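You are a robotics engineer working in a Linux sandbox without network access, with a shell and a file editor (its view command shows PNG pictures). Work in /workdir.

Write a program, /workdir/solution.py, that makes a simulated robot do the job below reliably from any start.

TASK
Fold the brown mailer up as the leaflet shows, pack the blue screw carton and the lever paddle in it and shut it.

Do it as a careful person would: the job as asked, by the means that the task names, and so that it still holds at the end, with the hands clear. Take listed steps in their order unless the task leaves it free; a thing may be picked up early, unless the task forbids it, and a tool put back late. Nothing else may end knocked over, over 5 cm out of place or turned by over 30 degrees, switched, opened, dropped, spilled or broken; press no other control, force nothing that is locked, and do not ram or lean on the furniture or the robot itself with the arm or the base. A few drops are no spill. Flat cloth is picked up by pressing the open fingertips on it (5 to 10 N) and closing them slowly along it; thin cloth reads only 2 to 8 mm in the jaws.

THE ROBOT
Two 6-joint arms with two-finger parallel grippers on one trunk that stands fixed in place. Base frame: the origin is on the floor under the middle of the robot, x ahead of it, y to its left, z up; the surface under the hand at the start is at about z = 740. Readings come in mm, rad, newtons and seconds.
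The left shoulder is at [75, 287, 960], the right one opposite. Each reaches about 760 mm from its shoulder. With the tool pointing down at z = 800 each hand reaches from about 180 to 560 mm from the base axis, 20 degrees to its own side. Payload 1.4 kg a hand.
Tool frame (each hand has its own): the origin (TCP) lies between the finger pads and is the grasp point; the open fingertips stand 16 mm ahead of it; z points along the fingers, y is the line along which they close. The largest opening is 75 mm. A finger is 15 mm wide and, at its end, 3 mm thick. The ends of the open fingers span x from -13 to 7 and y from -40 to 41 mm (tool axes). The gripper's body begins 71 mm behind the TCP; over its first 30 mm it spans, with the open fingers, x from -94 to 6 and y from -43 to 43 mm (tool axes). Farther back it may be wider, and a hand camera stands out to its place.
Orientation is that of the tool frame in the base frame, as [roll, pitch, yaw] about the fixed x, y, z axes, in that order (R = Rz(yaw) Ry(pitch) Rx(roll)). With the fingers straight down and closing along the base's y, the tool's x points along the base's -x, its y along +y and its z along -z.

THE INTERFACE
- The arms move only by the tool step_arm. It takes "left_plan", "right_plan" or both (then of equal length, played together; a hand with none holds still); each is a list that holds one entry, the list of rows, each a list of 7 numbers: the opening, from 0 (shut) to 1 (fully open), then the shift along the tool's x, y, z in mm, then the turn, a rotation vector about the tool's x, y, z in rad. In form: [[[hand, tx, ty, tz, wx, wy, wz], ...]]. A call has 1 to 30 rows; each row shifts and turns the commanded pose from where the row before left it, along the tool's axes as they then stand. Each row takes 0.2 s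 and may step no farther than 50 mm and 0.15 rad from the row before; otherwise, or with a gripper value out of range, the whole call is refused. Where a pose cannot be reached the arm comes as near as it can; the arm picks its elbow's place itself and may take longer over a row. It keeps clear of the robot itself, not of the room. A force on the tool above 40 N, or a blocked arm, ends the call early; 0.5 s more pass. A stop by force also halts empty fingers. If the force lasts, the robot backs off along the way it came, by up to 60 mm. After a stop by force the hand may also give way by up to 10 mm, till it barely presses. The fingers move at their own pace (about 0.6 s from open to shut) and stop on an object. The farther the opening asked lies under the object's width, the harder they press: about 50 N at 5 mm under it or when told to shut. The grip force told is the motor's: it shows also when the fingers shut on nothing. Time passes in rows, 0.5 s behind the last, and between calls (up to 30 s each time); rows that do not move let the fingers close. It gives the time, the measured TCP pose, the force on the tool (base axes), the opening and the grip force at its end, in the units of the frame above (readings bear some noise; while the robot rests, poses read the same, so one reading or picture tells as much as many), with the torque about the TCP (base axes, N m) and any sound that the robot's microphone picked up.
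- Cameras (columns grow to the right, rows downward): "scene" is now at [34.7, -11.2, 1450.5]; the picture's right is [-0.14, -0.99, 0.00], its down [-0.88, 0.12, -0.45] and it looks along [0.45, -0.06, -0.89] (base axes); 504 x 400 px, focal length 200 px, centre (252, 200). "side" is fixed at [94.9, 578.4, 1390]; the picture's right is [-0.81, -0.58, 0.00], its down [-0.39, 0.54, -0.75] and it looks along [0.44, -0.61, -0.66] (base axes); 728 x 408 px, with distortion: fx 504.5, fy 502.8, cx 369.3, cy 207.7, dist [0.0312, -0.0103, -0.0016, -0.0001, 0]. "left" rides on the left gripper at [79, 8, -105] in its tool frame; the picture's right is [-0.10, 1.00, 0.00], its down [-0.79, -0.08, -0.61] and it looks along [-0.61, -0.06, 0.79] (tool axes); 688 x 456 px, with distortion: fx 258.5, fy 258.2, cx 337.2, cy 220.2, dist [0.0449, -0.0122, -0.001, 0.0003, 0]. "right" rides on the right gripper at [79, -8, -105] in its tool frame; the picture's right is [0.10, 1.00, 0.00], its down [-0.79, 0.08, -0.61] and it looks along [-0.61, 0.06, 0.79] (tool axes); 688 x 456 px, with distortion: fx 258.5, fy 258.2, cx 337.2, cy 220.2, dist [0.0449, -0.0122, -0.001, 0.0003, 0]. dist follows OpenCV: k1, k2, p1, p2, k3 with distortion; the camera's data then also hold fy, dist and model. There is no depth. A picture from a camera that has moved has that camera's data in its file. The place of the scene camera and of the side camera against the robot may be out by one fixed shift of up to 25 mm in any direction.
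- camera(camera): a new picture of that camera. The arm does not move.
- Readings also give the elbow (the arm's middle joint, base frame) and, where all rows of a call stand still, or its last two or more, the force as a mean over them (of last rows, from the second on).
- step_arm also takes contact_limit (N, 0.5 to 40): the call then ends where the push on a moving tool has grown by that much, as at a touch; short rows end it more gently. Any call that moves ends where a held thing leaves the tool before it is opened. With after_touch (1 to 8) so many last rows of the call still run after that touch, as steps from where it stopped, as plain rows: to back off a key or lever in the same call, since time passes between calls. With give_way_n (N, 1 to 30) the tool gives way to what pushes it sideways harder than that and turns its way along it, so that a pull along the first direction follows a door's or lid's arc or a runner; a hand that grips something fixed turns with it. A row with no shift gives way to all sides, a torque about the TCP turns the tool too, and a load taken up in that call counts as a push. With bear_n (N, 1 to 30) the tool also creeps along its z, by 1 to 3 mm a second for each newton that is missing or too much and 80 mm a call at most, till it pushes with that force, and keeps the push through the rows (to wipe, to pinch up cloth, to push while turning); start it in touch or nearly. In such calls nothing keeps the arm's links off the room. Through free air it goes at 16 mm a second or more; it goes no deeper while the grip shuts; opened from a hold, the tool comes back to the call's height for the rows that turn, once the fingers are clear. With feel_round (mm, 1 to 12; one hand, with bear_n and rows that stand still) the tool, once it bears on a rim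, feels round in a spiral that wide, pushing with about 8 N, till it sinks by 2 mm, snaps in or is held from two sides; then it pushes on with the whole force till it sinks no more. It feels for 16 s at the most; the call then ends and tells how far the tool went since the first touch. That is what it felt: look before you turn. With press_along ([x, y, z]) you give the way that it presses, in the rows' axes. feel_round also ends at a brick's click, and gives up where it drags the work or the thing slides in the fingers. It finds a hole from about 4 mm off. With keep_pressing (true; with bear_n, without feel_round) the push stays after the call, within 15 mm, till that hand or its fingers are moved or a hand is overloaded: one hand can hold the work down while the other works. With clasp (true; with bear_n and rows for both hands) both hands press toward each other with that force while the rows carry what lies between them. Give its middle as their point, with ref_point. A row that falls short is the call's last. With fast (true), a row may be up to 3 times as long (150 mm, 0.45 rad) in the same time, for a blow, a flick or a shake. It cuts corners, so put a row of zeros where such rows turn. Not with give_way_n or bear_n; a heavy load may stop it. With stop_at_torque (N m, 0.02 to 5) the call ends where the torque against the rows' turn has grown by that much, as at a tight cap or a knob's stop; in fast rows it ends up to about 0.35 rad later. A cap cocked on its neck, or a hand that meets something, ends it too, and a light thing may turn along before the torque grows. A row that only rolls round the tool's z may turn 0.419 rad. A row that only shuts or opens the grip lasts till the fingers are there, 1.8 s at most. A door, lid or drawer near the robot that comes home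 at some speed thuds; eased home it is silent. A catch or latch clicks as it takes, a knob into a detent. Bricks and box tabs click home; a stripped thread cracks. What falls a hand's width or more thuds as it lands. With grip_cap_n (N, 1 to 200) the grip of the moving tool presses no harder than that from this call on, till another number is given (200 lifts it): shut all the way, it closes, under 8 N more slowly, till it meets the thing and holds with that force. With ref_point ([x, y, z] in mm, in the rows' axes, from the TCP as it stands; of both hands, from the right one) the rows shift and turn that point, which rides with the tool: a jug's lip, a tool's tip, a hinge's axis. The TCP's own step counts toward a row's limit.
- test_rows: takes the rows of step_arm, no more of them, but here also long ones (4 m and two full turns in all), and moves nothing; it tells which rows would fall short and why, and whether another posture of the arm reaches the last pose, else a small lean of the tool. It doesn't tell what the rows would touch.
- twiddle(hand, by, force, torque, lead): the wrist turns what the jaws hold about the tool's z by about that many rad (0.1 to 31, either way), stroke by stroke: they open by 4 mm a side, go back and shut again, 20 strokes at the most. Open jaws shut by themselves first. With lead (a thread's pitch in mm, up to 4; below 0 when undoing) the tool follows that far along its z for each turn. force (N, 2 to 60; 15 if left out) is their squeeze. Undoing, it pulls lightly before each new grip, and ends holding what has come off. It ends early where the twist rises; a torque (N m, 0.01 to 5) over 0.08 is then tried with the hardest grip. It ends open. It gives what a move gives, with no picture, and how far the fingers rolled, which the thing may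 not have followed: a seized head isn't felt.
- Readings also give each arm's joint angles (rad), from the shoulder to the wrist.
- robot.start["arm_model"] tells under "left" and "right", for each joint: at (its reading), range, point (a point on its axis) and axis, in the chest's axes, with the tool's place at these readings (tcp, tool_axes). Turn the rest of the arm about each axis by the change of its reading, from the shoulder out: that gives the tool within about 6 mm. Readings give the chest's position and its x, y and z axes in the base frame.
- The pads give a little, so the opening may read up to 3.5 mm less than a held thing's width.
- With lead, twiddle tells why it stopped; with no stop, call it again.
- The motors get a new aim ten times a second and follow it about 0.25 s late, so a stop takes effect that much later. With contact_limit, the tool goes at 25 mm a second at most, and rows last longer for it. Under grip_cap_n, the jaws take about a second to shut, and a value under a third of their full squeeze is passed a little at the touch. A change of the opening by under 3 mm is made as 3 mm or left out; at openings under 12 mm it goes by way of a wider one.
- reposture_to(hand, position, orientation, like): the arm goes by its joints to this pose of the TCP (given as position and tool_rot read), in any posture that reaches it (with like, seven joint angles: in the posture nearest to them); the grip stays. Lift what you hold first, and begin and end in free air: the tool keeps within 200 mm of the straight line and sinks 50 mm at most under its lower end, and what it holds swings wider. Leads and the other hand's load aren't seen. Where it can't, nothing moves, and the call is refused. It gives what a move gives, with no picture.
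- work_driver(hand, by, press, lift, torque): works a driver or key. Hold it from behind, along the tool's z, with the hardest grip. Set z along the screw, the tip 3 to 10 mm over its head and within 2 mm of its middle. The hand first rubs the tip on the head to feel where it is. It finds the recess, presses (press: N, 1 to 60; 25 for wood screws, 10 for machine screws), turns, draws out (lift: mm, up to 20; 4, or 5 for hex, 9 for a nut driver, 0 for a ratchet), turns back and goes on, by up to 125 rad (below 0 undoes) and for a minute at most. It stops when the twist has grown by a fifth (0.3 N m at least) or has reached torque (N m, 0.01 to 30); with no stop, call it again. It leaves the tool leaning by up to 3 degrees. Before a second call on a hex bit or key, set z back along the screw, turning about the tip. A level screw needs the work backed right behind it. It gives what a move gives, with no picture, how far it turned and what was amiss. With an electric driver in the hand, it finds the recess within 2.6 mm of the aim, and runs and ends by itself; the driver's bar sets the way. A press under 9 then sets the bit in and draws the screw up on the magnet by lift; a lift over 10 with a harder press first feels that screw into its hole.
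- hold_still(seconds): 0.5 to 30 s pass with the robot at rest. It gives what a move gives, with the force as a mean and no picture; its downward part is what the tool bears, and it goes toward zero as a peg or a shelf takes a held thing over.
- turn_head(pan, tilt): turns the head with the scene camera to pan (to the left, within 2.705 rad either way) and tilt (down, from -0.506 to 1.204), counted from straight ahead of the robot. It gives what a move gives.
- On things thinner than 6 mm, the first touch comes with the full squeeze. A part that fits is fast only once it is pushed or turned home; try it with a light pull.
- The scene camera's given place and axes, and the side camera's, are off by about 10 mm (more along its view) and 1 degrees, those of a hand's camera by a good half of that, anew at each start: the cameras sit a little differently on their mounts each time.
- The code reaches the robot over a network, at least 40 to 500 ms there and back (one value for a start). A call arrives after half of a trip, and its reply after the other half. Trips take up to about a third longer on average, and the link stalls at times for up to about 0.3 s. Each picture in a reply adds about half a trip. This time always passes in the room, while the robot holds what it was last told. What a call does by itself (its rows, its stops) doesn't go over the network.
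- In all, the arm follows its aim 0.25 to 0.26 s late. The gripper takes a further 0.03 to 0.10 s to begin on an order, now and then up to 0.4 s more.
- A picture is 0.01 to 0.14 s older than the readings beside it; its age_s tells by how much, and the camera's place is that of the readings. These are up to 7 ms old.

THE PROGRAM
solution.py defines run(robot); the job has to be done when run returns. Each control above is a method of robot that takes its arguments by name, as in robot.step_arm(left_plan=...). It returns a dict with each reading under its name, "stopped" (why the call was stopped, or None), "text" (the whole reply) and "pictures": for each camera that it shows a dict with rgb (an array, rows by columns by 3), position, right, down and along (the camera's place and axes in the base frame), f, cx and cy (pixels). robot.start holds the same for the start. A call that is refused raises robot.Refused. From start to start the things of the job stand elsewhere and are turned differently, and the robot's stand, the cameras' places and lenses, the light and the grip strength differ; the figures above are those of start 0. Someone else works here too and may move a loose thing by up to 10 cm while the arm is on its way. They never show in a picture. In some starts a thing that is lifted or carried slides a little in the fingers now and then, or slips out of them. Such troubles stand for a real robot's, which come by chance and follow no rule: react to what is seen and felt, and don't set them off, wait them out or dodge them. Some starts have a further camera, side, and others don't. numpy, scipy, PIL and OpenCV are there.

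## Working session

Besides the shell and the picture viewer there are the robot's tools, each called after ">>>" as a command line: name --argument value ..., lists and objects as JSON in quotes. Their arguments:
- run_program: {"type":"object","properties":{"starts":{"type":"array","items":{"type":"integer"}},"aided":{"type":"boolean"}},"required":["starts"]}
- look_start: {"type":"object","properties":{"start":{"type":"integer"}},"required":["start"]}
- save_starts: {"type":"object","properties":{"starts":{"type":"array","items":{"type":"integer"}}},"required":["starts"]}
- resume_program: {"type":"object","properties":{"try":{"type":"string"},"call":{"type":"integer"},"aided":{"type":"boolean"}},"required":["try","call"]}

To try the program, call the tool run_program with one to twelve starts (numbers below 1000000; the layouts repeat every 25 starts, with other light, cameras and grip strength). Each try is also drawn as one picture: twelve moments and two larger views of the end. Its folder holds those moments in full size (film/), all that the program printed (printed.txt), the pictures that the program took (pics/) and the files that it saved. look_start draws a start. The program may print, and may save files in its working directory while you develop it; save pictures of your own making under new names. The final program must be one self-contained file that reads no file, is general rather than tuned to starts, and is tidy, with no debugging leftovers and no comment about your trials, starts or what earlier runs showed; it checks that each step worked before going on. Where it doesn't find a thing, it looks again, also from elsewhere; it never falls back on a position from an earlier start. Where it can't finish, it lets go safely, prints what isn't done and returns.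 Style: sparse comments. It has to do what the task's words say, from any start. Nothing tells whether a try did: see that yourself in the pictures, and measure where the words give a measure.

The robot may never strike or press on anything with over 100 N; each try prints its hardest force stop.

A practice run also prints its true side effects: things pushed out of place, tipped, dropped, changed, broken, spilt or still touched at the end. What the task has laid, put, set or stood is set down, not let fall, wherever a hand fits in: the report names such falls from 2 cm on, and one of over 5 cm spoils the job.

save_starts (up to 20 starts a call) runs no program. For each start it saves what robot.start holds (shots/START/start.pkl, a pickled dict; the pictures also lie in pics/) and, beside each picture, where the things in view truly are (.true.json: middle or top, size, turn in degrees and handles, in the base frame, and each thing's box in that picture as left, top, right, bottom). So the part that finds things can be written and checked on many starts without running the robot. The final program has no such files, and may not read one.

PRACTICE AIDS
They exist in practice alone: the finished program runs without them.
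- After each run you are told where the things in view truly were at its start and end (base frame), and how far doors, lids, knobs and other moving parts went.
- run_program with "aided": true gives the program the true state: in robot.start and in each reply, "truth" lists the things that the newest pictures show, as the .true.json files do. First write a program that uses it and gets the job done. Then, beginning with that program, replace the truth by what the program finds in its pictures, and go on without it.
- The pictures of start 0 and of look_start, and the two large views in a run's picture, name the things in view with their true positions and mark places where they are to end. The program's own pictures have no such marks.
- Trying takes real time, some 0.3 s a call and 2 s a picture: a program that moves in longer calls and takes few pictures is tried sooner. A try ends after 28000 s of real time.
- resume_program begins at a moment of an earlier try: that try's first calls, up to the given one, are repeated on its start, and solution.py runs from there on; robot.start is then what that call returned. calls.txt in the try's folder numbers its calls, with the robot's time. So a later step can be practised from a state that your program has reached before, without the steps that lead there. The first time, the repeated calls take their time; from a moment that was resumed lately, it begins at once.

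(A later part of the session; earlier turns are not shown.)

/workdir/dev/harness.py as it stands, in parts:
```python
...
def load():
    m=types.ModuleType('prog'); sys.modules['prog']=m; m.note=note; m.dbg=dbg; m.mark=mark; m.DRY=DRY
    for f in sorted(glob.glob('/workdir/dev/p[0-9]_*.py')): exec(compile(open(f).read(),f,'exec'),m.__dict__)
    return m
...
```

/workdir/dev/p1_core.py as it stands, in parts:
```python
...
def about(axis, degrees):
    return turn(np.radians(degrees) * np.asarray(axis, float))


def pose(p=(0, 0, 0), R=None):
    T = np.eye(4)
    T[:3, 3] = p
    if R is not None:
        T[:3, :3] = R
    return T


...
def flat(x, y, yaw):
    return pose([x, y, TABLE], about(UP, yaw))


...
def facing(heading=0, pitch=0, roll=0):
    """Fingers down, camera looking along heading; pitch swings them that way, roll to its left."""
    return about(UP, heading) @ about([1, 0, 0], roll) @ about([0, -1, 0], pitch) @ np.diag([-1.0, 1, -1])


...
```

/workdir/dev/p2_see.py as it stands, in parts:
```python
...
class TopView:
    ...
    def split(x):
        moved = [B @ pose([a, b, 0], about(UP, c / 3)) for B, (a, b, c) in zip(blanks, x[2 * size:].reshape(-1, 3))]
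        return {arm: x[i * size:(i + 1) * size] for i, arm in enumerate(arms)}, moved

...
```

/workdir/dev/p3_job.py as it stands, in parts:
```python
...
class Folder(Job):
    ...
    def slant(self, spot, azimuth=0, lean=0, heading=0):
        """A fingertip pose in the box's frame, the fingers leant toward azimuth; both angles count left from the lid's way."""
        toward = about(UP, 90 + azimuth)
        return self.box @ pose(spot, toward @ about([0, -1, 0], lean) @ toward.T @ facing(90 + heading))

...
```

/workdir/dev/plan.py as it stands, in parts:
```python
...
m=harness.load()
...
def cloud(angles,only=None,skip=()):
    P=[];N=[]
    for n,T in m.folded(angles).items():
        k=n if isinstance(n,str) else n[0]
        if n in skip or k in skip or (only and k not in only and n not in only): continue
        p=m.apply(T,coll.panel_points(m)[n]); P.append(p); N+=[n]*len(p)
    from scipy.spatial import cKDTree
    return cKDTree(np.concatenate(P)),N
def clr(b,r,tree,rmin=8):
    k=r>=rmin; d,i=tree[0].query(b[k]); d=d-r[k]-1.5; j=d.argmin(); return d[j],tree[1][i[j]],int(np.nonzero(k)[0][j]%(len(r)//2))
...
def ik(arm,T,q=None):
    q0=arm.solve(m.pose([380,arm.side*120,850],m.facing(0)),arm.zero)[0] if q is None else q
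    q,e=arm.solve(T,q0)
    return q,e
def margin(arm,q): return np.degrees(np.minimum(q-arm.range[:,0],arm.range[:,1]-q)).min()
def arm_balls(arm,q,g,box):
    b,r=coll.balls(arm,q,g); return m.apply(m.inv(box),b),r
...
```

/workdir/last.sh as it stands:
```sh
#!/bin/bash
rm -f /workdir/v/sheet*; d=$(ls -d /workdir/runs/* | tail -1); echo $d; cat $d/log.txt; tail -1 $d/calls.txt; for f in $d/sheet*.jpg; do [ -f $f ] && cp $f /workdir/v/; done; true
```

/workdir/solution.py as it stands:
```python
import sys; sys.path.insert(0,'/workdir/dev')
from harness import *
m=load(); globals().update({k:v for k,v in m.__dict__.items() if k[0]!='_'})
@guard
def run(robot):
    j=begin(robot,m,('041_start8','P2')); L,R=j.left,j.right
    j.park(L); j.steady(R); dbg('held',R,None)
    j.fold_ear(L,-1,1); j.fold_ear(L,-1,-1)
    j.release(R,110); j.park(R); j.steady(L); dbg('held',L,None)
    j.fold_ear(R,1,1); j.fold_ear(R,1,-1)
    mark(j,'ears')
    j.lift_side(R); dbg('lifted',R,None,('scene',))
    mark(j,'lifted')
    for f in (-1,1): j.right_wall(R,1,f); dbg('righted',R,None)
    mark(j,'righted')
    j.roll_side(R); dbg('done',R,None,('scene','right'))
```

>>> resume_program --try "043_start8" --call 162 --aided true

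```text
start 8: the program ran to its end; ended at 456 s after 88 calls; force stops 0; side effects: none; picture: runs/051_start8/film.png
truly, at the start (base frame, mm): brown mailer middle [426.0, -13.0, 741.0], turned -79.0 degrees; blue screw carton middle [332.0, 430.0, 750.0], turned -137.0 degrees; brown mailer inside top [430.0, -12.0, 743.0], turned -79.0 degrees; lever paddle middle [528.0, -310.0, 748.0], turned -148.0 degrees; brown mailer left inner wall middle [388.0, 180.0, 741.0], turned to 0.0 degrees (shut 90.0, open 0.0); brown mailer right front ear middle [361.0, -143.0, 741.0], turned to -0.0 degrees (shut 90.0, open 0.0); brown mailer left wall top middle [395.0, 146.0, 741.0], turned to 0.0 degrees (shut 90.0, open 0.0); brown mailer left outer wall middle [402.0, 111.0, 741.0], turned to -0.0 degrees (shut 90.0, open 0.0); brown mailer front wall middle [339.0, -30.0, 741.0], turned to 0.0 degrees (shut 90.0, open 0.0); brown mailer left front ear middle [318.0, 83.0, 741.0], turned to -0.0 degrees (shut 90.0, open 0.0); brown mailer right outer wall middle [450.0, -137.0, 741.0], turned to -0.0 degrees (shut 90.0, open 0.0); brown mailer right wall top middle [456.0, -172.0, 741.0], turned to 0.0 degrees (shut 90.0, open 0.0); brown mailer left back ear middle [490.0, 116.0, 741.0], turned to 0.0 degrees (shut 90.0, open 0.0); brown mailer right inner wall middle [463.0, -207.0, 741.0], turned to 0.0 degrees (shut 90.0, open 0.0); brown mailer right back ear middle [534.0, -109.0, 741.0], turned to 0.0 degrees (shut 90.0, open 0.0); brown mailer back wall middle [513.0, 4.0, 741.0], turned to -0.0 degrees (shut 90.0, open 0.0)
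truly, at the end (base frame, mm): brown mailer middle [555.0, 57.0, 742.0], turned -137.0 degrees; blue screw carton middle [332.0, 430.0, 750.0], turned -137.0 degrees; brown mailer inside top [558.0, 54.0, 743.0], turned -137.0 degrees; lever paddle middle [528.0, -310.0, 748.0], turned -148.0 degrees; brown mailer right front ear middle [427.0, 31.0, 773.0], turned to -32.4 degrees (shut 90.0, open 0.0); brown mailer right lid wing middle [506.0, -46.0, 859.0], turned to 8.7 degrees (shut 90.0, open 0.0); brown mailer right inner wall middle [411.0, -78.0, 742.0], turned to 0.1 degrees (shut 90.0, open 0.0); brown mailer right wall top middle [437.0, -54.0, 742.0], turned to -0.1 degrees (shut 90.0, open 0.0); brown mailer right outer wall middle [463.0, -29.0, 742.0], turned to 0.0 degrees (shut 90.0, open 0.0); brown mailer right back ear middle [520.0, -70.0, 772.0], turned to -27.9 degrees (shut 90.0, open 0.0); brown mailer front wall middle [517.0, 97.0, 774.0], turned to 91.9 degrees (shut 90.0, open 0.0); brown mailer lid middle [586.0, 23.0, 860.0], turned to 15.3 degrees (shut 90.0, open 0.0); brown mailer back wall middle [594.0, 15.0, 774.0], turned to 88.3 degrees (shut 90.0, open 0.0); brown mailer tuck flap middle [574.0, 37.0, 942.0], turned to -3.1 degrees (shut 90.0, open 0.0); brown mailer left front ear middle [600.0, 176.0, 773.0], turned to -1.9 degrees (shut 90.0, open 0.0); brown mailer left back ear middle [642.0, 93.0, 773.0], turned to 92.8 degrees (shut 90.0, open 0.0)
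truly, parts that move: brown mailer left inner wall turns from 90 (shut) to 0 (open) degrees: 0 at the start, 0 to 0.1 on the way, 0.1 at the end; brown mailer right front ear turns from 90 (shut) to 0 (open) degrees: -0 at the start, -32.5 to -0 on the way, -32.4 at the end; brown mailer left wall top turns from 90 (shut) to 0 (open) degrees: 0 at the start, 0 to 0.5 on the way, 0.5 at the end; brown mailer left outer wall turns from 90 (shut) to 0 (open) degrees: -0 at the start, -0 to 0.6 on the way, -0 at the end; brown mailer front wall turns from 90 (shut) to 0 (open) degrees: 0 at the start, 0 to 138.9 on the way, 91.9 at the end; brown mailer left front ear turns from 90 (shut) to 0 (open) degrees: -0 at the start, -36.2 to 13.9 on the way, -1.9 at the end; brown mailer right outer wall turns from 90 (shut) to 0 (open) degrees: -0 at the start, -0 to 1.6 on the way, 0 at the end; brown mailer right wall top turns from 90 (shut) to 0 (open) degrees: 0 at the start, -0.1 to 0 on the way, -0.1 at the end
```

```bash
cd /workdir; ./last.sh
```

```text
/workdir/runs/051_start8
hold 19.8
#169 held | box [402.0, 0.0, 741.0] -89.0 0 | back=83 front=89 Lbe=-34 Lfe=-36 lid=-28 Rbe=-34 Rfe=-32
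     tip [ 33.5 -28.7  -1.3] goal [ 32.8 -27.8  -0.5] rot err [-0.1 -0.1 -0. ] F [ -0.8   0.7 -22.2] open 0.0 grip 38.5
#171 start | box [402.0, 0.0, 741.0] -89.0 0 | back=83 front=89 Lbe=-34 lid=-28 Rbe=-34 Rfe=-32
     tip [ 16.1 -17.7 -37.3] goal [ 18.7 -22.  -42. ] rot err [ 1.   0.4 -0.2] F [-1.1  4.4 -0. ] open 0.0 grip 39.7
#173 end | box [402.0, 0.0, 741.0] -89.0 0 | back=87 front=89 Lbe=86 Lfe=-36 Rbe=-34 Rfe=-32
     tip [  4.7 -25.2  29. ] goal [  6.3 -28.   25.2] rot err [1.  0.2 0.3] F [-3.2 -4.5 10.9] open 0.0 grip 39.6
#175 start | box [402.0, 0.0, 741.0] -89.0 0 | back=87 front=89 Lbe=44 Lfe=-36 Rbe=-34 Rfe=-32
     tip [ 54.3 -29.    6.5] goal [ 55.7 -28.    5.9] rot err [-0.   0.6 -0.2] F [-3.6  7.5  3.9] open 0.0 grip 39.5
#177 end | box [402.0, 0.0, 741.0] -89.0 0 | back=80 front=89 Lbe=172 Lfe=-36 lid=-28 Rbe=-33 Rfe=-32
     tip [-34.7 -22.4   9.3] goal [-26.9 -15.   10.9] rot err [-0.8  1.2  1.1] F [ -8.    4.2 -11.4] open 0.0 grip 39.7
#179 back | box [402.0, 0.0, 741.0] -89.0 0 | back=80 front=89 Lbe=93 Lfe=-36 Rbe=-33 Rfe=-32
     tip [ 51.1 -74.   41.3] goal [ 49.9 -69.8  47. ] rot err [-1.5 -0.5  0.2] F [ 3.8 -3.8  8.9] open 0.0 grip 39.2
#181 start | box [402.0, 0.0, 741.0] -89.0 0 | back=80 front=89 Lbe=93 Lfe=-36 lid=-28 Rbe=-33 Rfe=-32
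     tip [ 10.1  13.9 -49.4] goal [ 12.4  14.  -46.4] rot err [ 0.3 -0.5  0.3] F [-5.3 -9.2  5.7] open 0.0 grip 39.5
#183 end | box [425.0, -21.0, 741.0] -106.0 0 | back=79 front=94 Lbe=93 Lfe=14 lid=-27 Rbe=-32 Rfe=-32
     tip [ 5.3 26.  16.9] goal [-27.4  12.   12.2] rot err [0.9 2.6 6.9] F [-15.9 -12.1   5.2] open 0.0 grip 39.7
#185 back | box [425.0, -21.0, 741.0] -106.0 0 | back=79 front=93 Lbe=93 Lfe=4 lid=-27 Rbe=-32 Rfe=-32
     tip [65.7 68.4  1.2] goal [68.3 62.7 -8.5] rot err [-2.3  0.4 -0.6] F [ 6.6  4.9 -5.6] open 0.0 grip 39.9
hold 19.1
#193 held | box [424.0, -25.0, 742.0] -106.0 0 | back=79 front=116 Lbe=93 Lfe=-2 lid=-27 Rbe=-32 Rfe=-32
     tip [-37.  -34.7  -0.9] goal [-37.2 -33.3  -0.4] rot err [-0.1  0.1 -0.1] F [ -1.1  -0.  -21.1] open 0.0 grip 39.3
#195 start | box [424.0, -25.0, 741.0] -106.0 0 | back=79 front=116 Lbe=93 Lfe=-2 lid=-27 Rbe=-32 Rfe=-32
     tip [ 14.8  22.5 -38. ] goal [ 18.7  22.  -42. ] rot err [-0.2  0.6 -0. ] F [ -0.6  -3.6 -12.1] open 0.0 grip 38.2
#197 end | box [408.0, -27.0, 741.0] -132.0 0 | back=85 front=105 Lbe=93 Lfe=-2 lid=-27 Rbe=-28 Rfe=-32
     tip [ 3.4 26.6 30.1] goal [ 6.3 28.  25.2] rot err [-1.   0.9 -0.5] F [-3.4  4.  14.6] open 0.0 grip 38.5
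#199 start | box [411.0, -24.0, 741.0] -133.0 0 | back=92 front=105 Lbe=93 Lfe=-2 lid=-27 Rbe=-28 Rfe=-32
     tip [57.4 25.5 10.6] goal [55.7 28.   5.9] rot err [-0.6  0.   0.1] F [-2.9 -5.1 -7.1] open 0.0 grip 38.3
#201 end | box [477.0, 7.0, 749.0] -158.0 8 | back=92 front=108 Lbe=93 lid=27 Rbe=-28 Rfe=-32 Router=2 tuck flap=-23
     tip [-24.5  40.1  -7. ] goal [-26.9  15.   10.9] rot err [ 4.5 -1.3 -2.5] F [-14.3  -6.6 -11.2] open 0.0 grip 38.5
#203 back | box [464.0, -19.0, 741.0] -171.0 0 | back=92 front=95 Lbe=93 lid=4 Rbe=-28 Rfe=-32 tuck flap=-4
     tip [45.4 78.4 43.2] goal [47.1 71.8 48.7] rot err [ 2.1 -0.3 -0.3] F [5.2 4.1 5.3] open 0.0 grip 37.9
#205 start | box [464.0, -21.0, 741.0] -171.0 0 | back=92 front=93 Lbe=93 Lfe=-2 lid=4 Rbe=-28 Rfe=-32
     tip [ 14.9  -9.8 -53.3] goal [ 12.4 -14.  -46.4] rot err [-1.  -0.8 -0.9] F [-6.7  5.2  5. ] open 0.0 grip 38.8
#207 end | box [554.0, 53.0, 742.0] -137.0 0 | back=92 front=92 Lbe=93 Lfe=-2 lid=45 Rbe=-28 Rfe=-32 Rwing=26 tuck flap=-3
     tip [-33.6 -18.2   3. ] goal [-27.4 -12.   12.2] rot err [-1.8  0.   1.3] F [-8.9  5.9 15.9] open 0.0 grip 38.5
#209 back | box [554.0, 54.0, 741.0] -137.0 0 | back=88 front=92 Lbe=93 Lfe=-2 lid=16 Rbe=-28 Rfe=-32 Rwing=9 tuck flap=-3
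     tip [ 67.  -67.7   0.7] goal [ 69.2 -63.  -10.7] rot err [2.3 0.3 0.5] F [ 5.7 -6.8 -9.4] open 0.0 grip 38.1
== checkpoint ears call 209 t 376.2
lift 14 28
#218 stroke | box [554.0, 54.0, 741.0] -137.0 0 | back=88 front=92 Lbe=93 Lfe=-2 lid=16 Rbe=-28 Rfe=-32 Rwing=9 tuck flap=-3
     tip [12.2  6.2 11.6] goal [26.9  0.  17.1] rot err [0.8 2.7 0.4] F [ -8.2   4.8 -27.1] open 29.4 grip 0.0
#221 stroke | box [554.0, 54.0, 741.0] -137.0 0 | back=88 front=92 Lbe=93 Lfe=-2 lid=16 Rbe=-28 Rfe=-32 Rwing=9 tuck flap=-3
     tip [ 9.9  6.1 10.6] goal [28.5  0.  19.3] rot err [1.5 3.8 0.1] F [-12.2  10.  -26.6] open 22.6 grip 0.1
#224 lifted | box [554.0, 54.0, 741.0] -137.0 0 | back=88 front=92 Lbe=93 Lfe=-2 lid=16 Rbe=-28 Rfe=-32 Rwing=9 tuck flap=-3
     tip [202.  -37.8  94.5] goal [201.8 -38.9  93. ] rot err [0.7 0.1 0.1] F [-1.4  6.5  7.5] open 75.0 grip 0.0
== checkpoint lifted call 224 t 404.5
#227 ear pinched | box [554.0, 54.0, 741.0] -137.0 0 | back=88 front=92 Lbe=93 Lfe=-2 lid=16 Rbe=-28 Rfe=-32 Rwing=9 tuck flap=-3
     tip [ 85.  -31.6  28.8] goal [ 88. -29.  28.] rot err [0.3 0.  0.1] F [-2.1  4.1 -7.2] open 0.0 grip 42.2
#228 ear pressed | box [554.0, 54.0, 741.0] -137.0 0 | back=88 front=92 Lbe=93 Lfe=-2 lid=16 Rbe=-28 Rfe=-32 Rwing=9 tuck flap=-3
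     tip [ 85.  -11.8  17.3] goal [ 88.  -19.2  16.8] rot err [1.7 0.5 0.2] F [-6.7 12.3 -4.7] open 0.0 grip 42.7
#230 righted | box [554.0, 54.0, 741.0] -137.0 0 | back=88 front=92 Lbe=93 Lfe=-2 lid=16 Rbe=-28 Rfe=-32 Rwing=9 tuck flap=-3
     tip [ 83.7 -11.1  89. ] goal [ 84.5 -11.7  87.7] rot err [ 0.6  0.4 -0. ] F [-4.4  7.7  7.8] open 26.0 grip 0.0
#233 ear pinched | box [554.0, 54.0, 741.0] -137.0 0 | back=88 front=92 Lbe=93 Lfe=-2 lid=16 Rbe=-28 Rfe=-32 Rwing=9 tuck flap=-3
     tip [86.3 27.6 31.8] goal [88. 29. 32.] rot err [0.3 0.1 0.3] F [-1.8  2.8 -7.2] open 0.0 grip 30.8
#234 ear pressed | box [554.0, 54.0, 742.0] -137.0 0 | back=88 front=92 Lbe=93 Lfe=-2 lid=16 Rbe=-28 Rfe=-32 Rwing=9 tuck flap=-3
     tip [96.2 -1.8  6. ] goal [88.  13.4 14. ] rot err [-2.8 -2.3  0.6] F [ -0.9   0.7 -10.7] open 0.0 grip 30.8
#236 righted | box [555.0, 57.0, 742.0] -137.0 0 | back=88 front=92 Lbe=93 Lfe=-2 lid=15 Rbe=-28 Rfe=-32 Rwing=9 tuck flap=-3
     tip [96.5  5.1 77.9] goal [97.8  0.6 77.3] rot err [ 0.6  0.5 -0.1] F [ 0.1 -1.   8.4] open 26.0 grip 0.0
== checkpoint righted call 236 t 429.4
#240 over | box [555.0, 57.0, 742.0] -137.0 0 | back=88 front=92 Lbe=93 Lfe=-2 lid=15 Rbe=-28 Rfe=-32 Rwing=9 tuck flap=-3
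     tip [-11.9  16.   53.7] goal [-12.8  30.   65.6] rot err [-2.8 -0.2  0.6] F [-10.4  13.4  -4.6] open 50.0 grip 0.1
#242 in | box [555.0, 57.0, 742.0] -137.0 0 | back=88 front=92 Lbe=93 Lfe=-2 lid=15 Rbe=-28 Rfe=-32 Rwing=9 tuck flap=-3
     tip [ 0.8 21.4 17.6] goal [-9.  30.  27.2] rot err [-2.1 -2.4  0.1] F [-9.4  8.1 -5.5] open 29.5 grip 0.0
== checkpoint in1 call 242 t 443.6
#243 pressed | box [555.0, 58.0, 742.0] -137.0 0 | back=88 front=92 Lbe=93 Lfe=-2 lid=15 Rbe=-28 Rfe=-32 Rwing=9 tuck flap=-3
     tip [-2.7 13.8  1.8] goal [-8.5 30.  12. ] rot err [-3.3 -1.8  1.2] F [-10.4  12.4 -24.7] open 26.4 grip 0.0
#245 shut | box [555.0, 57.0, 742.0] -137.0 0 | back=88 front=92 Lbe=93 Lfe=-2 lid=15 Rbe=-28 Rfe=-32 Rwing=9 tuck flap=-3
     tip [ 0.3 19.5  0. ] goal [-3.5 32.  11. ] rot err [-2.8 -0.8  1.7] F [ -1.    3.5 -21.3] open 8.2 grip 0.0
#246 shut | box [555.0, 57.0, 742.0] -137.0 0 | back=88 front=92 Lbe=93 Lfe=-2 lid=15 Rbe=-28 Rfe=-32 Rwing=9 tuck flap=-3
     tip [ 0.9 19.7  0.4] goal [-3.5 32.  11. ] rot err [-2.8 -0.8  1.6] F [ -1.6   3.8 -21.8] open 0.6 grip 0.0
[]
#250 done | box [555.0, 57.0, 742.0] -137.0 0 | back=88 front=92 Lbe=93 Lfe=-2 lid=15 Rbe=-28 Rfe=-32 Rwing=9 tuck flap=-3
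     tip [ 97.   20.7 101.4] goal [95.1 21.3 97.7] rot err [ 0.1  0.2 -0.2] F [-4.6  5.4  4.8] open 29.5 grip 0.2
== checkpoint end call 250 t 454.5
real s 398.9 {'step_arm': array([ 76., 380., 183.]), 'camera': array([12., 18.,  0.])}
250 455.3 s camera
```

View /workdir/v/sheet0.jpg

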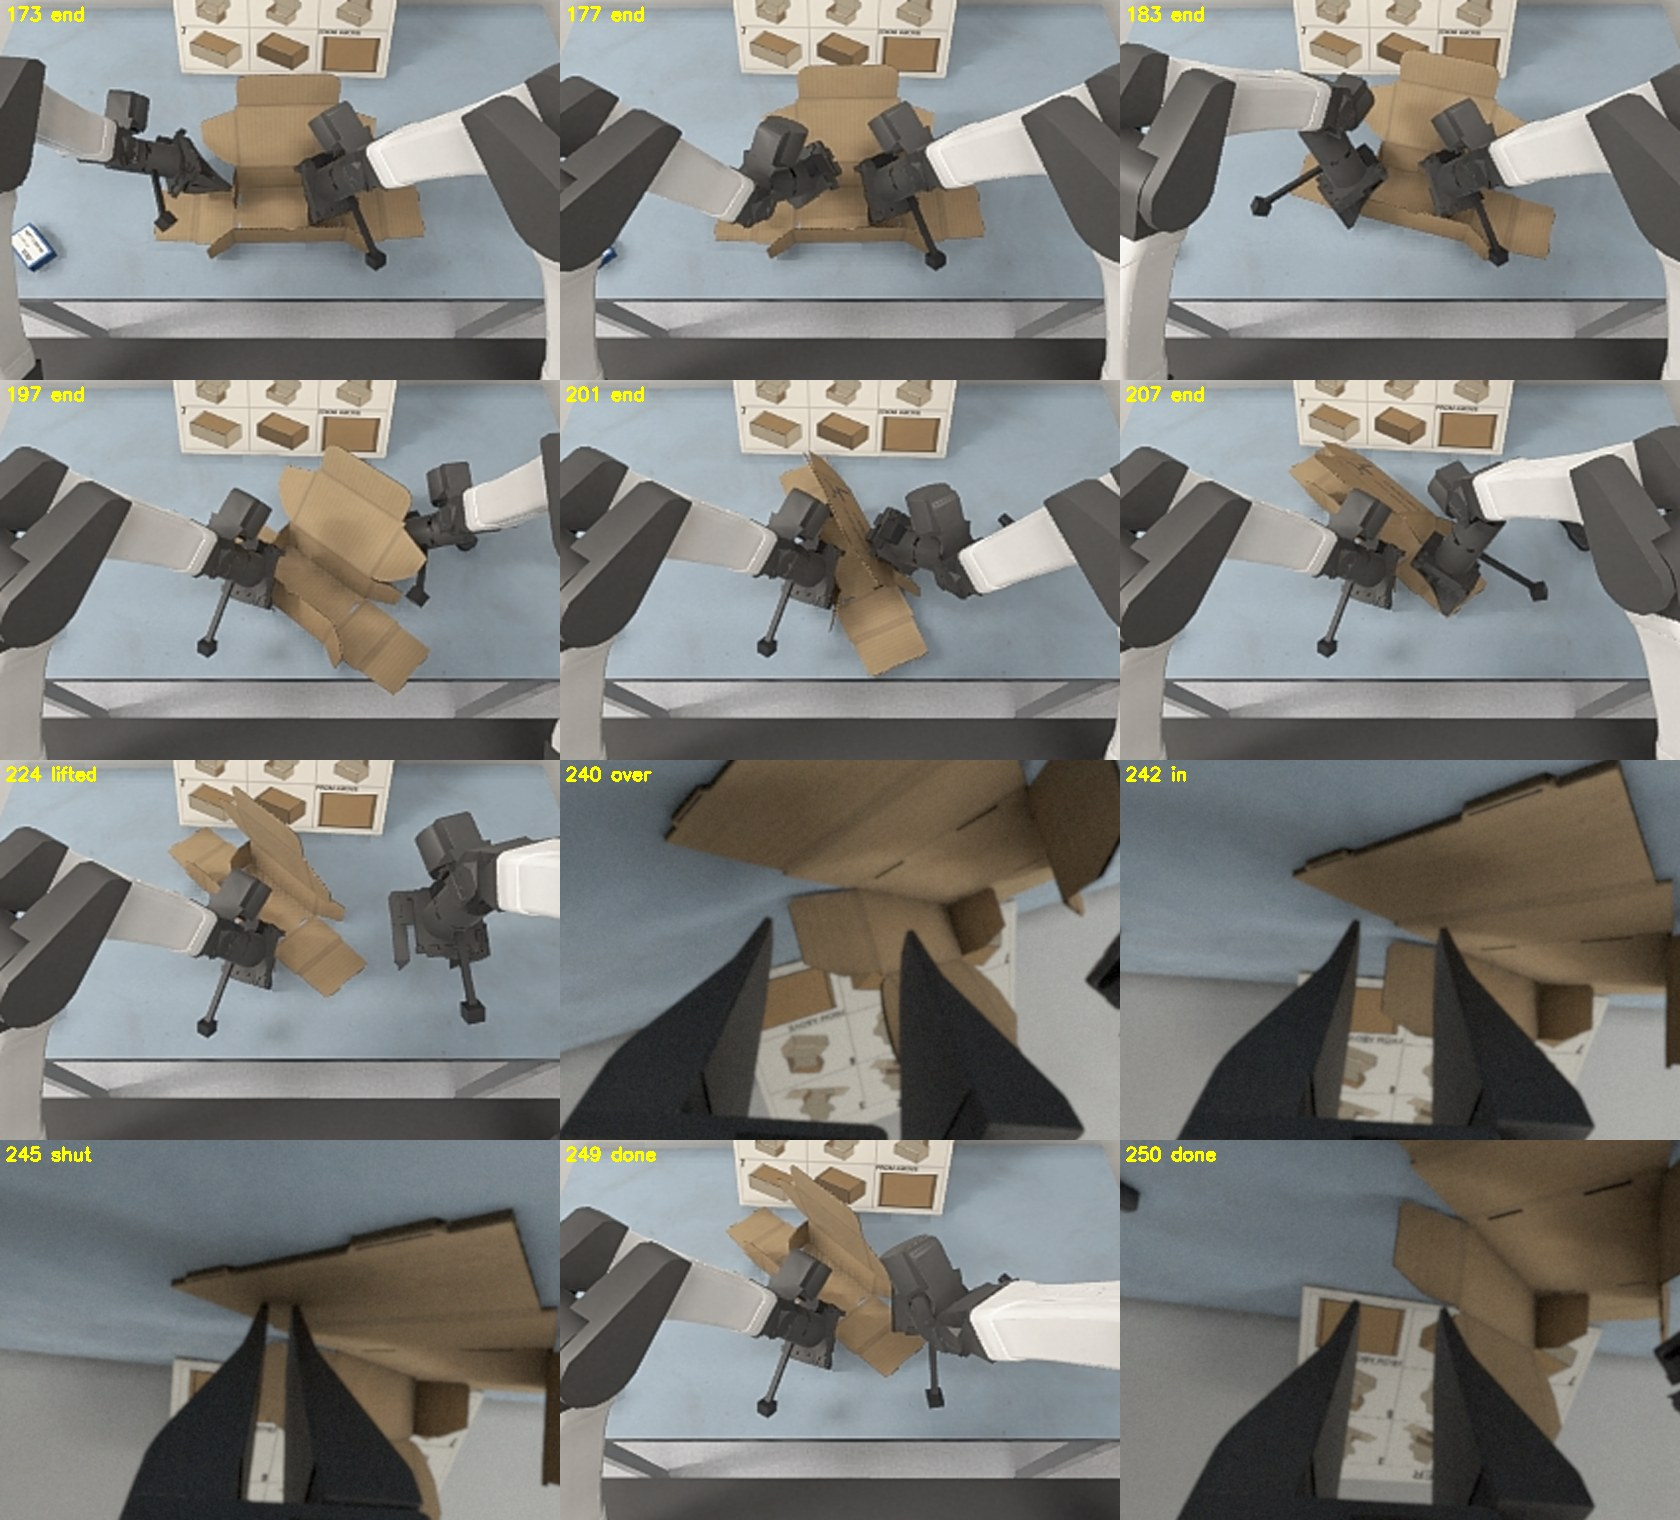

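```bash
cd /workdir; cat runs/050_start8/solution.py | tail -12; head -40 runs/050_start8/log.txt | cut -c1-200; cat dev/plan.py; cat dev/coll.py; python - <<'E'
import pickle,numpy as np
s=pickle.load(open('/workdir/shots/8/start.pkl','rb'))
print(np.round(s['arm_model']['left']['range'],2))
E
```

```text
m=load(); globals().update({k:v for k,v in m.__dict__.items() if k[0]!='_'})
@guard
def run(robot):
    j=begin(robot,m,('041_start8','P2')); L,R=j.left,j.right
    j.park(L); j.steady(R); dbg('held',R,None)
    j.fold_ear(L,-1,1); j.fold_ear(L,-1,-1)
    j.release(R,110); j.park(R); j.steady(L); dbg('held',L,None)
    j.fold_ear(R,1,1); j.fold_ear(R,1,-1)
    mark(j,'ears')
    for f in (-1,1): j.right_wall(R,1,f); dbg('righted',R,None)
    mark(j,'righted')
    j.roll_side(R); dbg('done',R,None,('scene','right'))
hold 19.8
#169 held | box [402.0, 0.0, 741.0] -89.0 0 | back=83 front=89 Lbe=-34 Lfe=-36 lid=-28 Rbe=-34 Rfe=-32
     tip [ 33.3 -30.5  -1.4] goal [ 33.9 -30.   -1.4] rot err [-0.  -0.   0.1] F [  0.2   0.4 -22.6] open 0.0 grip 37.8
#171 start | box [402.0, 0.0, 741.0] -89.0 0 | back=83 front=89 Lbe=-34 lid=-28 Rbe=-34 Rfe=-32
     tip [ 17.2  -1.8 -45.6] goal [ 18.7   0.  -46.4] rot err [0.  0.2 0. ] F [-1.4  5.5  1.8] open 0.0 grip 39.5
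#173 end | box [402.0, 0.0, 741.0] -89.0 0 | back=80 front=89 Lbe=74 Lfe=-36 Rbe=-34 Rfe=-32
     tip [ 9.9  2.3 39.7] goal [10.2  0.  31.4] rot err [1.8 0.6 0.1] F [-4.3 -6.5 11.6] open 0.0 grip 38.9
#176 start | box [403.0, -1.0, 741.0] -89.0 0 | back=80 front=89 Lbe=37 Lfe=-36 Rbe=-32 Rfe=-32
     tip [59.5 -0.5 14.7] goal [60.6  0.  12.9] rot err [0.4 0.  0.2] F [-2.3  6.5  0.7] open 0.0 grip 39.8
#178 end | box [403.0, -1.0, 741.0] -90.0 0 | back=78 front=89 Lbe=172 Lfe=-36 lid=-27 Rbe=-29 Rfe=-32
     tip [-38.  -10.2   2.9] goal [-27.8   0.   11.2] rot err [-2.   1.   1.9] F [ -8.4   5.4 -10.3] open 0.0 grip 39.6
#181 back | box [403.0, -1.0, 741.0] -89.0 0 | back=78 front=89 Lbe=94 Lfe=-36 Rbe=-29 Rfe=-32
     tip [ 51.8 -42.1  40.7] goal [ 51.8 -45.   41.9] rot err [ 0.3 -0.  -0.3] F [ 3.8 -8.1 14.9] open 0.0 grip 39.7
#183 start | box [403.0, -1.0, 741.0] -89.0 0 | back=78 front=89 Lbe=94 Lfe=-36 Rbe=-29 Rfe=-32
     tip [  7.7   1.8 -43.2] goal [ 12.4   0.  -46.4] rot err [-0.1 -0.3 -0.1] F [-3.4 -8.3  1.9] open 0.0 grip 38.8
#185 end | box [403.0, -1.0, 741.0] -90.0 0 | back=78 front=82 Lbe=94 Lfe=172 Rbe=-29 Rfe=-32
     tip [-36.6   5.1   6.9] goal [-28.3   0.   12.6] rot err [ 1.3 -0.1 -1.4] F [-6.9 -3.4 13. ] open 0.0 grip 39.2
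#188 back | box [403.0, -1.0, 741.0] -89.0 0 | back=78 front=82 Lbe=94 Lfe=93 Rbe=-29 Rfe=-32
     tip [ 65.2  50.2 -13.1] goal [66.6 49.5 -9.9] rot err [-0.4 -0.3  0.1] F [8.  4.7 0.2] open 0.0 grip 39.6
hold 19.1
#196 held | box [403.0, -1.0, 741.0] -89.0 0 | back=78 front=82 Lbe=94 Lfe=93 lid=-27 Rbe=-29 Rfe=-32
     tip [-34.8 -26.5   1.1] goal [-35.5 -25.9   1.1] rot err [-0.   0.  -0.1] F [ -0.9   0.2 -21.6] open 0.0 grip 39.8
#198 start | box [403.0, -1.0, 741.0] -89.0 0 | back=78 front=82 Lbe=94 Lfe=93 lid=-27 Rbe=-29
     tip [ 19.7   1.3 -47. ] goal [ 18.7   0.  -46.4] rot err [ 0.2  0.  -0.2] F [-2.2 -5.4  1.9] open 0.0 grip 38.7
#200 end | box [403.0, -1.0, 741.0] -89.0 0 | back=73 front=82 Lbe=94 Lfe=93 Rbe=66 Rfe=-32
     tip [10.7 -3.5 44.5] goal [10.2  0.  31.4] rot err [-3.   0.3 -0.3] F [-4.7  7.6  8.2] open 0.0 grip 38.3
#203 start | box [404.0, 0.0, 741.0] -88.0 0 | back=65 front=82 Lbe=94 Lfe=93 Rbe=31 Rfe=-32
     tip [60.5  0.8 13.5] goal [60.6  0.  12.9] rot err [-0.1  0.2  0. ] F [-3.5 -6.9  2.6] open 0.0 grip 38.6
#205 end | box [404.0, 0.0, 741.0] -88.0 0 | back=65 front=82 Lbe=94 Lfe=93 lid=-28 Rbe=31 Rfe=-32
     tip [-34.5  17.6  -6.1] goal [-27.8   0.   11.2] rot err [ 4.2 -0.2 -2. ] F [ -9.8  -6.9 -10.1] open 0.0 grip 38.2
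#208 back | box [404.0, 0.0, 741.0] -88.0 0 | back=65 front=82 Lbe=94 Lfe=93 Rbe=31 Rfe=-32
     tip [49.5 44.6 39.7] goal [51.8 45.  41.9] rot err [ 0.2  0.1 -0.1] F [ 4.7  7.6 13. ] open 0.0 grip 38.2
#210 start | box [404.0, 0.0, 741.0] -88.0 0 | back=65 front=82 Lbe=94 Lfe=93 Rbe=31 Rfe=-32
     tip [ 12.9   0.2 -45.8] goal [ 12.4   0.  -46.4] rot err [ 0.1  0.4 -0.1] F [-8.   7.8  4.7] open 0.0 grip 38.2
#212 end | box [404.0, 0.0, 741.0] -88.0 0 | back=65 front=80 Lbe=94 Lfe=93 Rbe=31 Rfe=172
     tip [-35.6  -2.7   7.2] goal [-28.3   0.   12.6] rot err [-0.7  0.2  1.2] F [-9.   3.3 17.5] open 0.0 grip 38.1
#215 back | box [404.0, 0.0, 741.0] -88.0 0 | back=65 front=79 Lbe=94 Lfe=93 Rbe=31 Rfe=93
     tip [ 64.7 -52.7 -11. ] goal [ 66.6 -49.5  -9.9] rot err [ 0.6 -0.4  0.2] F [ 6.  -1.9 -2.4] open 0.0 grip 38.1
== checkpoint ears call 215 t 385.2
#219 ear pinched | box [404.0, 0.0, 741.0] -88.0 0 | back=65 front=79 Lbe=94 Lfe=93 Rbe=31 Rfe=91
"""dev only: offline search for hand poses"""
import sys; sys.path.insert(0,'/workdir/dev')
import numpy as np, pickle, harness, coll
m=harness.load()
job,_=pickle.load(open('/workdir/runs/009_start8/ck_cal.pkl','rb'))
L,R=job.left,job.right
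for a in (L,R): a.cal=np.zeros(21)
S=coll.S
HAND=S[S[:,0]==3]
def hand_balls(T,g):
    """T: fingertip pose"""
    out=[]
    for s in (1,-1):
        out.append(m.apply(T,HAND[:,1:4]*[1,s,1]+s*g*37.5*HAND[:,5:6]*[0,1,0]-m.TIP))
    return np.concatenate(out),np.r_[HAND[:,4],HAND[:,4]]
def cloud(angles,only=None,skip=()):
    P=[];N=[]
    for n,T in m.folded(angles).items():
        k=n if isinstance(n,str) else n[0]
        if n in skip or k in skip or (only and k not in only and n not in only): continue
        p=m.apply(T,coll.panel_points(m)[n]); P.append(p); N+=[n]*len(p)
    from scipy.spatial import cKDTree
    return cKDTree(np.concatenate(P)),N
def clr(b,r,tree,rmin=8):
    k=r>=rmin; d,i=tree[0].query(b[k]); d=d-r[k]-1.5; j=d.argmin(); return d[j],tree[1][i[j]],int(np.nonzero(k)[0][j]%(len(r)//2))
def tilted(azimuth,lean,heading):
    """box frame; fingers point toward azimuth (0=+Y, 90=-X) by lean; heading as for an upright hand"""
    o=m.about(m.UP,90+azimuth)
    return o@m.about([0,-1,0],lean)@o.T@m.facing(90+heading)
def ik(arm,T,q=None):
    q0=arm.solve(m.pose([380,arm.side*120,850],m.facing(0)),arm.zero)[0] if q is None else q
    q,e=arm.solve(T,q0)
    return q,e
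def margin(arm,q): return np.degrees(np.minimum(q-arm.range[:,0],arm.range[:,1]-q)).min()
def arm_balls(arm,q,g,box):
    b,r=coll.balls(arm,q,g); return m.apply(m.inv(box),b),r
def platform(arm,q,g):
    p,r=coll.balls(arm,q,g); d=np.stack([p[:,0]-170,np.abs(p[:,2]-850)-35],-1); return (np.linalg.norm(np.maximum(d,0),axis=-1)-r).min()
"""dev only: rough sphere model of the arms"""
import numpy as np
S=np.array([[3,1.5,1.5,11,5,1],[3,-4,3,-4,8,1],[3,-8,5,-22,12,1],[3,-28,5,-25,9,1],[3,-5,12,-50,13,1],[3,-45,10,-48,15,1],[3,-80,12,-52,14,1],
 [3,-10,26,-85,17,0],[3,-78,26,-85,17,0],[3,-44,22,-85,20,0],[3,-44,0,-115,28,0],[3,-44,0,-145,28,0],[3,84,0,-112,15,0],[3,45,0,-114,8,0],[3,15,0,-114,8,0],
 [2,5,0,-1,34,0],[1,70,3,9,31,0],[1,67,0,-31,31,0],[0,1,19,6,34,0],[0,0,10,-61,24,0],[0,0,0,-131,24,0],[0,0,16,-235,42,0]],float)
LK=S[:,0].astype(int)
def unit(v): return v/np.linalg.norm(v)
def frames(a,q):
    T,ax,pt=a.chain(q); c=T[:3,:3]@[-44,0,-166]+T[:3,3]; x=ax[4]*np.sign(ax[4]@(pt[4]-c))
    def F(o,z,x):
        z=unit(z); x=unit(x-z*(x@z)); M=np.eye(4); M[:3,:3]=np.array([x,np.cross(z,x),z]).T; M[:3,3]=o; return M
    u=np.cross(x,ax[3])
    return np.array([F(pt[3],pt[3]-pt[2],np.cross(ax[3],pt[3]-pt[2])),F(c,u*np.sign(u@(c-pt[3])),x),F(c,T[:3,2],x),T])
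def balls(a,q,g):
    F=frames(a,q)[LK]; out=[]
    for s in (1,-1):
        p=S[:,1:4]*[1,s,1]+s*g*37.5*S[:,5:6]*[0,1,0]; out.append(np.einsum('sij,sj->si',F[:,:3,:3],p)+F[:,:3,3])
    return np.concatenate(out),np.r_[S[:,4],S[:,4]]
def clear(L,qL,gL,R,qR,gR):
    (a,r),(b,_)=balls(L,qL,gL),balls(R,qR,gR)
    p=np.r_[a,b]; d=np.stack([p[:,0]-170,np.abs(p[:,2]-850)-35],-1)
    return (np.linalg.norm(a[:,None]-b[None],axis=-1)-r[:,None]-r).min(),(np.linalg.norm(np.maximum(d,0),axis=-1)-np.r_[r,r]).min()
_P={}
def panel_points(m):
    import cv2
    if not _P:
        for n,(_,_,_,poly) in m.PANELS.items():
            poly=np.array(poly,float); pts=[a+(b-a)*t for a,b in zip(poly,np.roll(poly,-1,0)) for t in np.linspace(0,1,2+int(np.linalg.norm(b-a)/5))]
            lo,hi=poly.min(0),poly.max(0)
            pts+=[(x,y) for x in np.arange(lo[0],hi[0],8) for y in np.arange(lo[1],hi[1],8) if cv2.pointPolygonTest(poly.astype(np.float32),(float(x),float(y)),False)>0]
            _P[n]=np.c_[np.array(pts),np.full(len(pts),1.5)]
    return _P
def to_box(m,arm,q,g,box,angles,rmin=11,skip=()):
    """least clearance of the hand's bigger spheres to the panels: (mm, panel, sphere index)"""
    b,r=balls(arm,q,g); b=m.apply(arm.footing(arm.cal),b); idx=np.nonzero(r>=rmin)[0]; best=(1e9,)
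    for n,T in m.folded(angles).items():
        if n in skip or n[0] in skip: continue
        d=np.linalg.norm(m.apply(box@T,panel_points(m)[n])[:,None]-b[idx],axis=-1).min(0)-r[idx]-1.5
        if d.min()<best[0]: best=(round(float(d.min())),n,int(idx[d.argmin()]%len(S)))
    return best
def to_table(arm,q,g):
    b,r=balls(arm,q,g); return round(float((b[:,2]-r)[r>=8].min()-740))
[[-2.58  3.02]
 [-1.54  2.06]
 [ 0.    0.  ]
 [ 0.03  3.05]
 [-1.54  1.54]
 [ 0.03  3.11]
 [-2.06  2.06]]
```

```bash
cd /workdir
cat > /tmp/s10.py <<'E'
import sys; sys.path.insert(0,'/workdir/dev')
from plan import *
j=m.Folder.__new__(m.Folder); j.box=box=m.flat(380,0,-90)
H=j.slant([-30,-19,4],-60,28,-22)
qL,_=ik(L,H); bL,rL=arm_balls(L,qL,0,box)
def earpose(s,f,a,sag,r,h,pitch,way):
    x,z=np.array([s,0,0]),np.array([0,-f,0])
    W=m.pose([s*90,f*56.5,1.5],m.about([1,0,0],-f*sag))
    hd=np.degrees(np.arctan2(-f*np.sin(np.radians(a)),s*np.cos(np.radians(a))))
    return W@m.pose([0,0,0],m.about(m.UP,hd))@m.pose([r,0,h],m.facing(0 if way>0 else 180,pitch))
for f,way in ((1,-1),(-1,1)):
  print('f',f,'cells: ik margin / lid / holder')
  for a in (-34,-15,0,15,30,60,90,120,150):
    row=[]
    for pitch in (-30,-15,0,15,30,45):
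        sag=3 if a<10 else 8
        T=earpose(1,f,a,sag,33,44,pitch,way)
        q,e=ik(R,box@T)
        if e>1: row.append('     --      '); continue
        g=0.7 if a<20 else 0.05
        b,r=arm_balls(R,q,g,box)
        ang={'back':90-sag,'front':90-sag,'lid':-28,'tuck':22}
        c=clr(b,r,cloud(ang,only=('lid','wing','tuck')),rmin=5)[0]
        d=(np.linalg.norm(b[:,None]-bL[None],axis=-1)-r[:,None]-rL).min()
        row.append('%3d %4d %4d'%(margin(R,q),c,d))
    print('%4d'%a,' | '.join(row))
E
python /tmp/s10.py
```

```text
f 1 cells: ik margin / lid / holder
 -34  34  -13  -27 |  30  -15   13 |  23  -28   36 |  17  -12   61 |   9  -12   88 |      --      
 -15  16  -14  -21 |  25  -20   19 |  31  -29   45 |  35  -13   67 |  30  -10   92 |  22  -12  119
   0      --       |  18  -27   15 |  31  -29   37 |  41  -10   56 |  48  -11   82 |  43  -10  109
  15      --       |      --       |  21  -25   33 |  38   -9   52 |  53  -13   75 |  47   -8  100
  30      --       |      --       |  21  -22   53 |  42   -6   71 |  63    9   86 |  53   18  104
  60      --       |      --       |  20  -17   72 |  46  -11   76 |  62   12   81 |  43   32   90
  90      --       |      --       |  21  -15   64 |  43   -9   58 |  64   18   51 |  51   33   49
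 120      --       |      --       |  22  -16   51 |  34  -11   43 |  45   12    8 |  49   25  -30
 150  18  -15   63 |  22  -17   26 |  23  -21    1 |  21  -18   -1 |  17    5  -25 |   9    8  -38
f -1 cells: ik margin / lid / holder
 -34      --       |      --       |      --       |      --       |      --       |      --      
 -15      --       |      --       |      --       |      --       |      --       |      --      
   0  16   91  144 |   8   88  112 |      --       |      --       |      --       |      --      
  15  33   86  136 |  24   87  120 |  15   87   87 |   4   88   56 |      --       |      --      
  30  48   67  141 |  39   80  122 |  30   92   95 |  21  102   71 |   9  106   46 |      --      
  60  31    3  105 |  44   26   96 |  55   47   82 |  52   72   60 |  46   96   56 |  37   97   44
  90  13  -31   55 |  33   11   57 |  51   40   41 |  53   68   48 |  39   92   68 |  28   93   80
 120      --       |  26   21   -9 |  49   46   -1 |  54   72   28 |  36   94   51 |  21   96   74
 150      --       |  27   52  -51 |  49   73  -22 |  54   93   18 |  37  103   46 |  22  105   73
```

```bash
cd /workdir; cat > /tmp/s11.py <<'E'
exec(open('/tmp/s10.py').read().split('for f,way')[0])
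def earpose(s,f,a,sag,r,h,pitch,way,roll):
    W=m.pose([s*90,f*56.5,1.5],m.about([1,0,0],-f*sag))
    hd=np.degrees(np.arctan2(-f*np.sin(np.radians(a)),s*np.cos(np.radians(a))))
    return W@m.pose([0,0,0],m.about(m.UP,hd))@m.pose([r,0,h],m.facing(0 if way>0 else 180,pitch,roll))
f,way=1,-1
for roll in (0,-10,-20):
  print('roll',roll)
  for a in (-34,-15,0,15,30,60,90,120,150):
    row=[]
    for pitch in (15,25,35,45):
        sag=5 if a<10 else 8
        T=earpose(1,f,a,sag,36,43,pitch,way,roll)
        q,e=ik(R,box@T)
        if e>1: row.append('     --          '); continue
        g=0.42 if a<-30 else 0.05
        b,r=arm_balls(R,q,g,box)
        ang={'back':90-sag,'front':90-sag,'lid':-28,'tuck':22}
        c=clr(b,r,cloud(ang,only=('lid','wing','tuck')),rmin=5)
        d=(np.linalg.norm(b[:,None]-bL[None],axis=-1)-r[:,None]-rL).min()
        row.append('%3d %4d %s%2d %4d'%(margin(R,q),c[0],str(c[1]).strip("('")[0],c[2],d))
    print('%4d'%a,' | '.join(row))
E
python /tmp/s11.py
```

```text
roll 0
 -34  16  -14 w 5   66 |  11  -13 w 9   84 |   5   -8 w 9  102 |      --          
 -15  31  -13 w 7   68 |  32   -7 w 4   85 |  27   -8 w 3  103 |  21   -9 w 5  121
   0  38   -6 w 4   66 |  43   -3 w 3   82 |  46   -2 w 3   99 |  43    0 w 5  117
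  15  38   -2 l 6   70 |  48    2 w 3   83 |  56    6 w 3   97 |  47   10 w 5  113
  30  43   -5 l 6   72 |  56    4 w 6   82 |  62   14 w 3   93 |  52   20 w 3  106
  60  47   -9 w 6   75 |  63    6 w 6   79 |  55   22 w 6   85 |  43   34 w 3   91
  90  44   -6 l 6   57 |  58   11 l 6   54 |  61   29 w 6   47 |  50   37 l 1   49
 120  34   -9 w 6   41 |  41    6 w 6   21 |  48   22 l 6   -9 |  49   28 l 1  -31
 150  22  -16 t16   -4 |  19    1 t16  -25 |  15    8 l 1  -17 |   9    9 l 1  -40
roll -10
 -34  15  -10 w 7   68 |  10   -9 w 7   85 |   3  -12 w 5  103 |      --          
 -15  37   -5 w 4   68 |  32   -5 w 4   85 |  27   -2 w 3  103 |  21   -1 w 3  121
   0  53    1 w 2   61 |  50    4 w 3   77 |  47    5 w 3   95 |  44    8 w 3  113
  15  51    7 w 3   60 |  62   10 w 3   72 |  61   13 w 3   88 |  52   18 w 3  104
  30  52    5 l 6   55 |  65   15 w 3   68 |  55   20 w 3   80 |  46   26 w 3   94
  60  47   -2 l 6   54 |  63   14 l 6   57 |  54   30 w 6   64 |  42   37 w 1   73
  90  35   -8 l 6   39 |  49    9 l 6   20 |  63   27 l 6   12 |  57   37 l 1   18
 120  18  -17 t16   30 |  26   -2 l 6    9 |  33   13 l 6  -26 |  39   27 l 1  -59
 150      --           |      --           |      --           |      --          
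roll -20
 -34  15   -9 w 4   71 |   9   -6 w 3   88 |      --           |      --          
 -15  37    0 w 2   68 |  33    3 w 2   85 |  28    5 w 3  103 |  21    6 w 3  121
   0  54    6 w 2   59 |  50   10 w 2   75 |  47   13 w 3   92 |  44   16 w 3  111
  15  64   13 w 2   51 |  58   17 w 3   64 |  51   21 w 3   80 |  45   25 w 3   97
  30  61   16 l 6   40 |  58   22 w 3   56 |  48   27 w 3   68 |  39   31 w 1   83
  60  47    2 l 6   17 |  64   20 l 6   25 |  54   34 w 3   43 |  42   37 w 1   56
  90  25  -10 l 6   12 |  40    6 l 6  -12 |  54   24 l 6  -24 |  51   37 l 1   -9
 120      --           |   8  -12 l 6   -8 |  16    2 l 6  -30 |  24   17 l 6  -35
 150      --           |      --           |      --           |      --          
```

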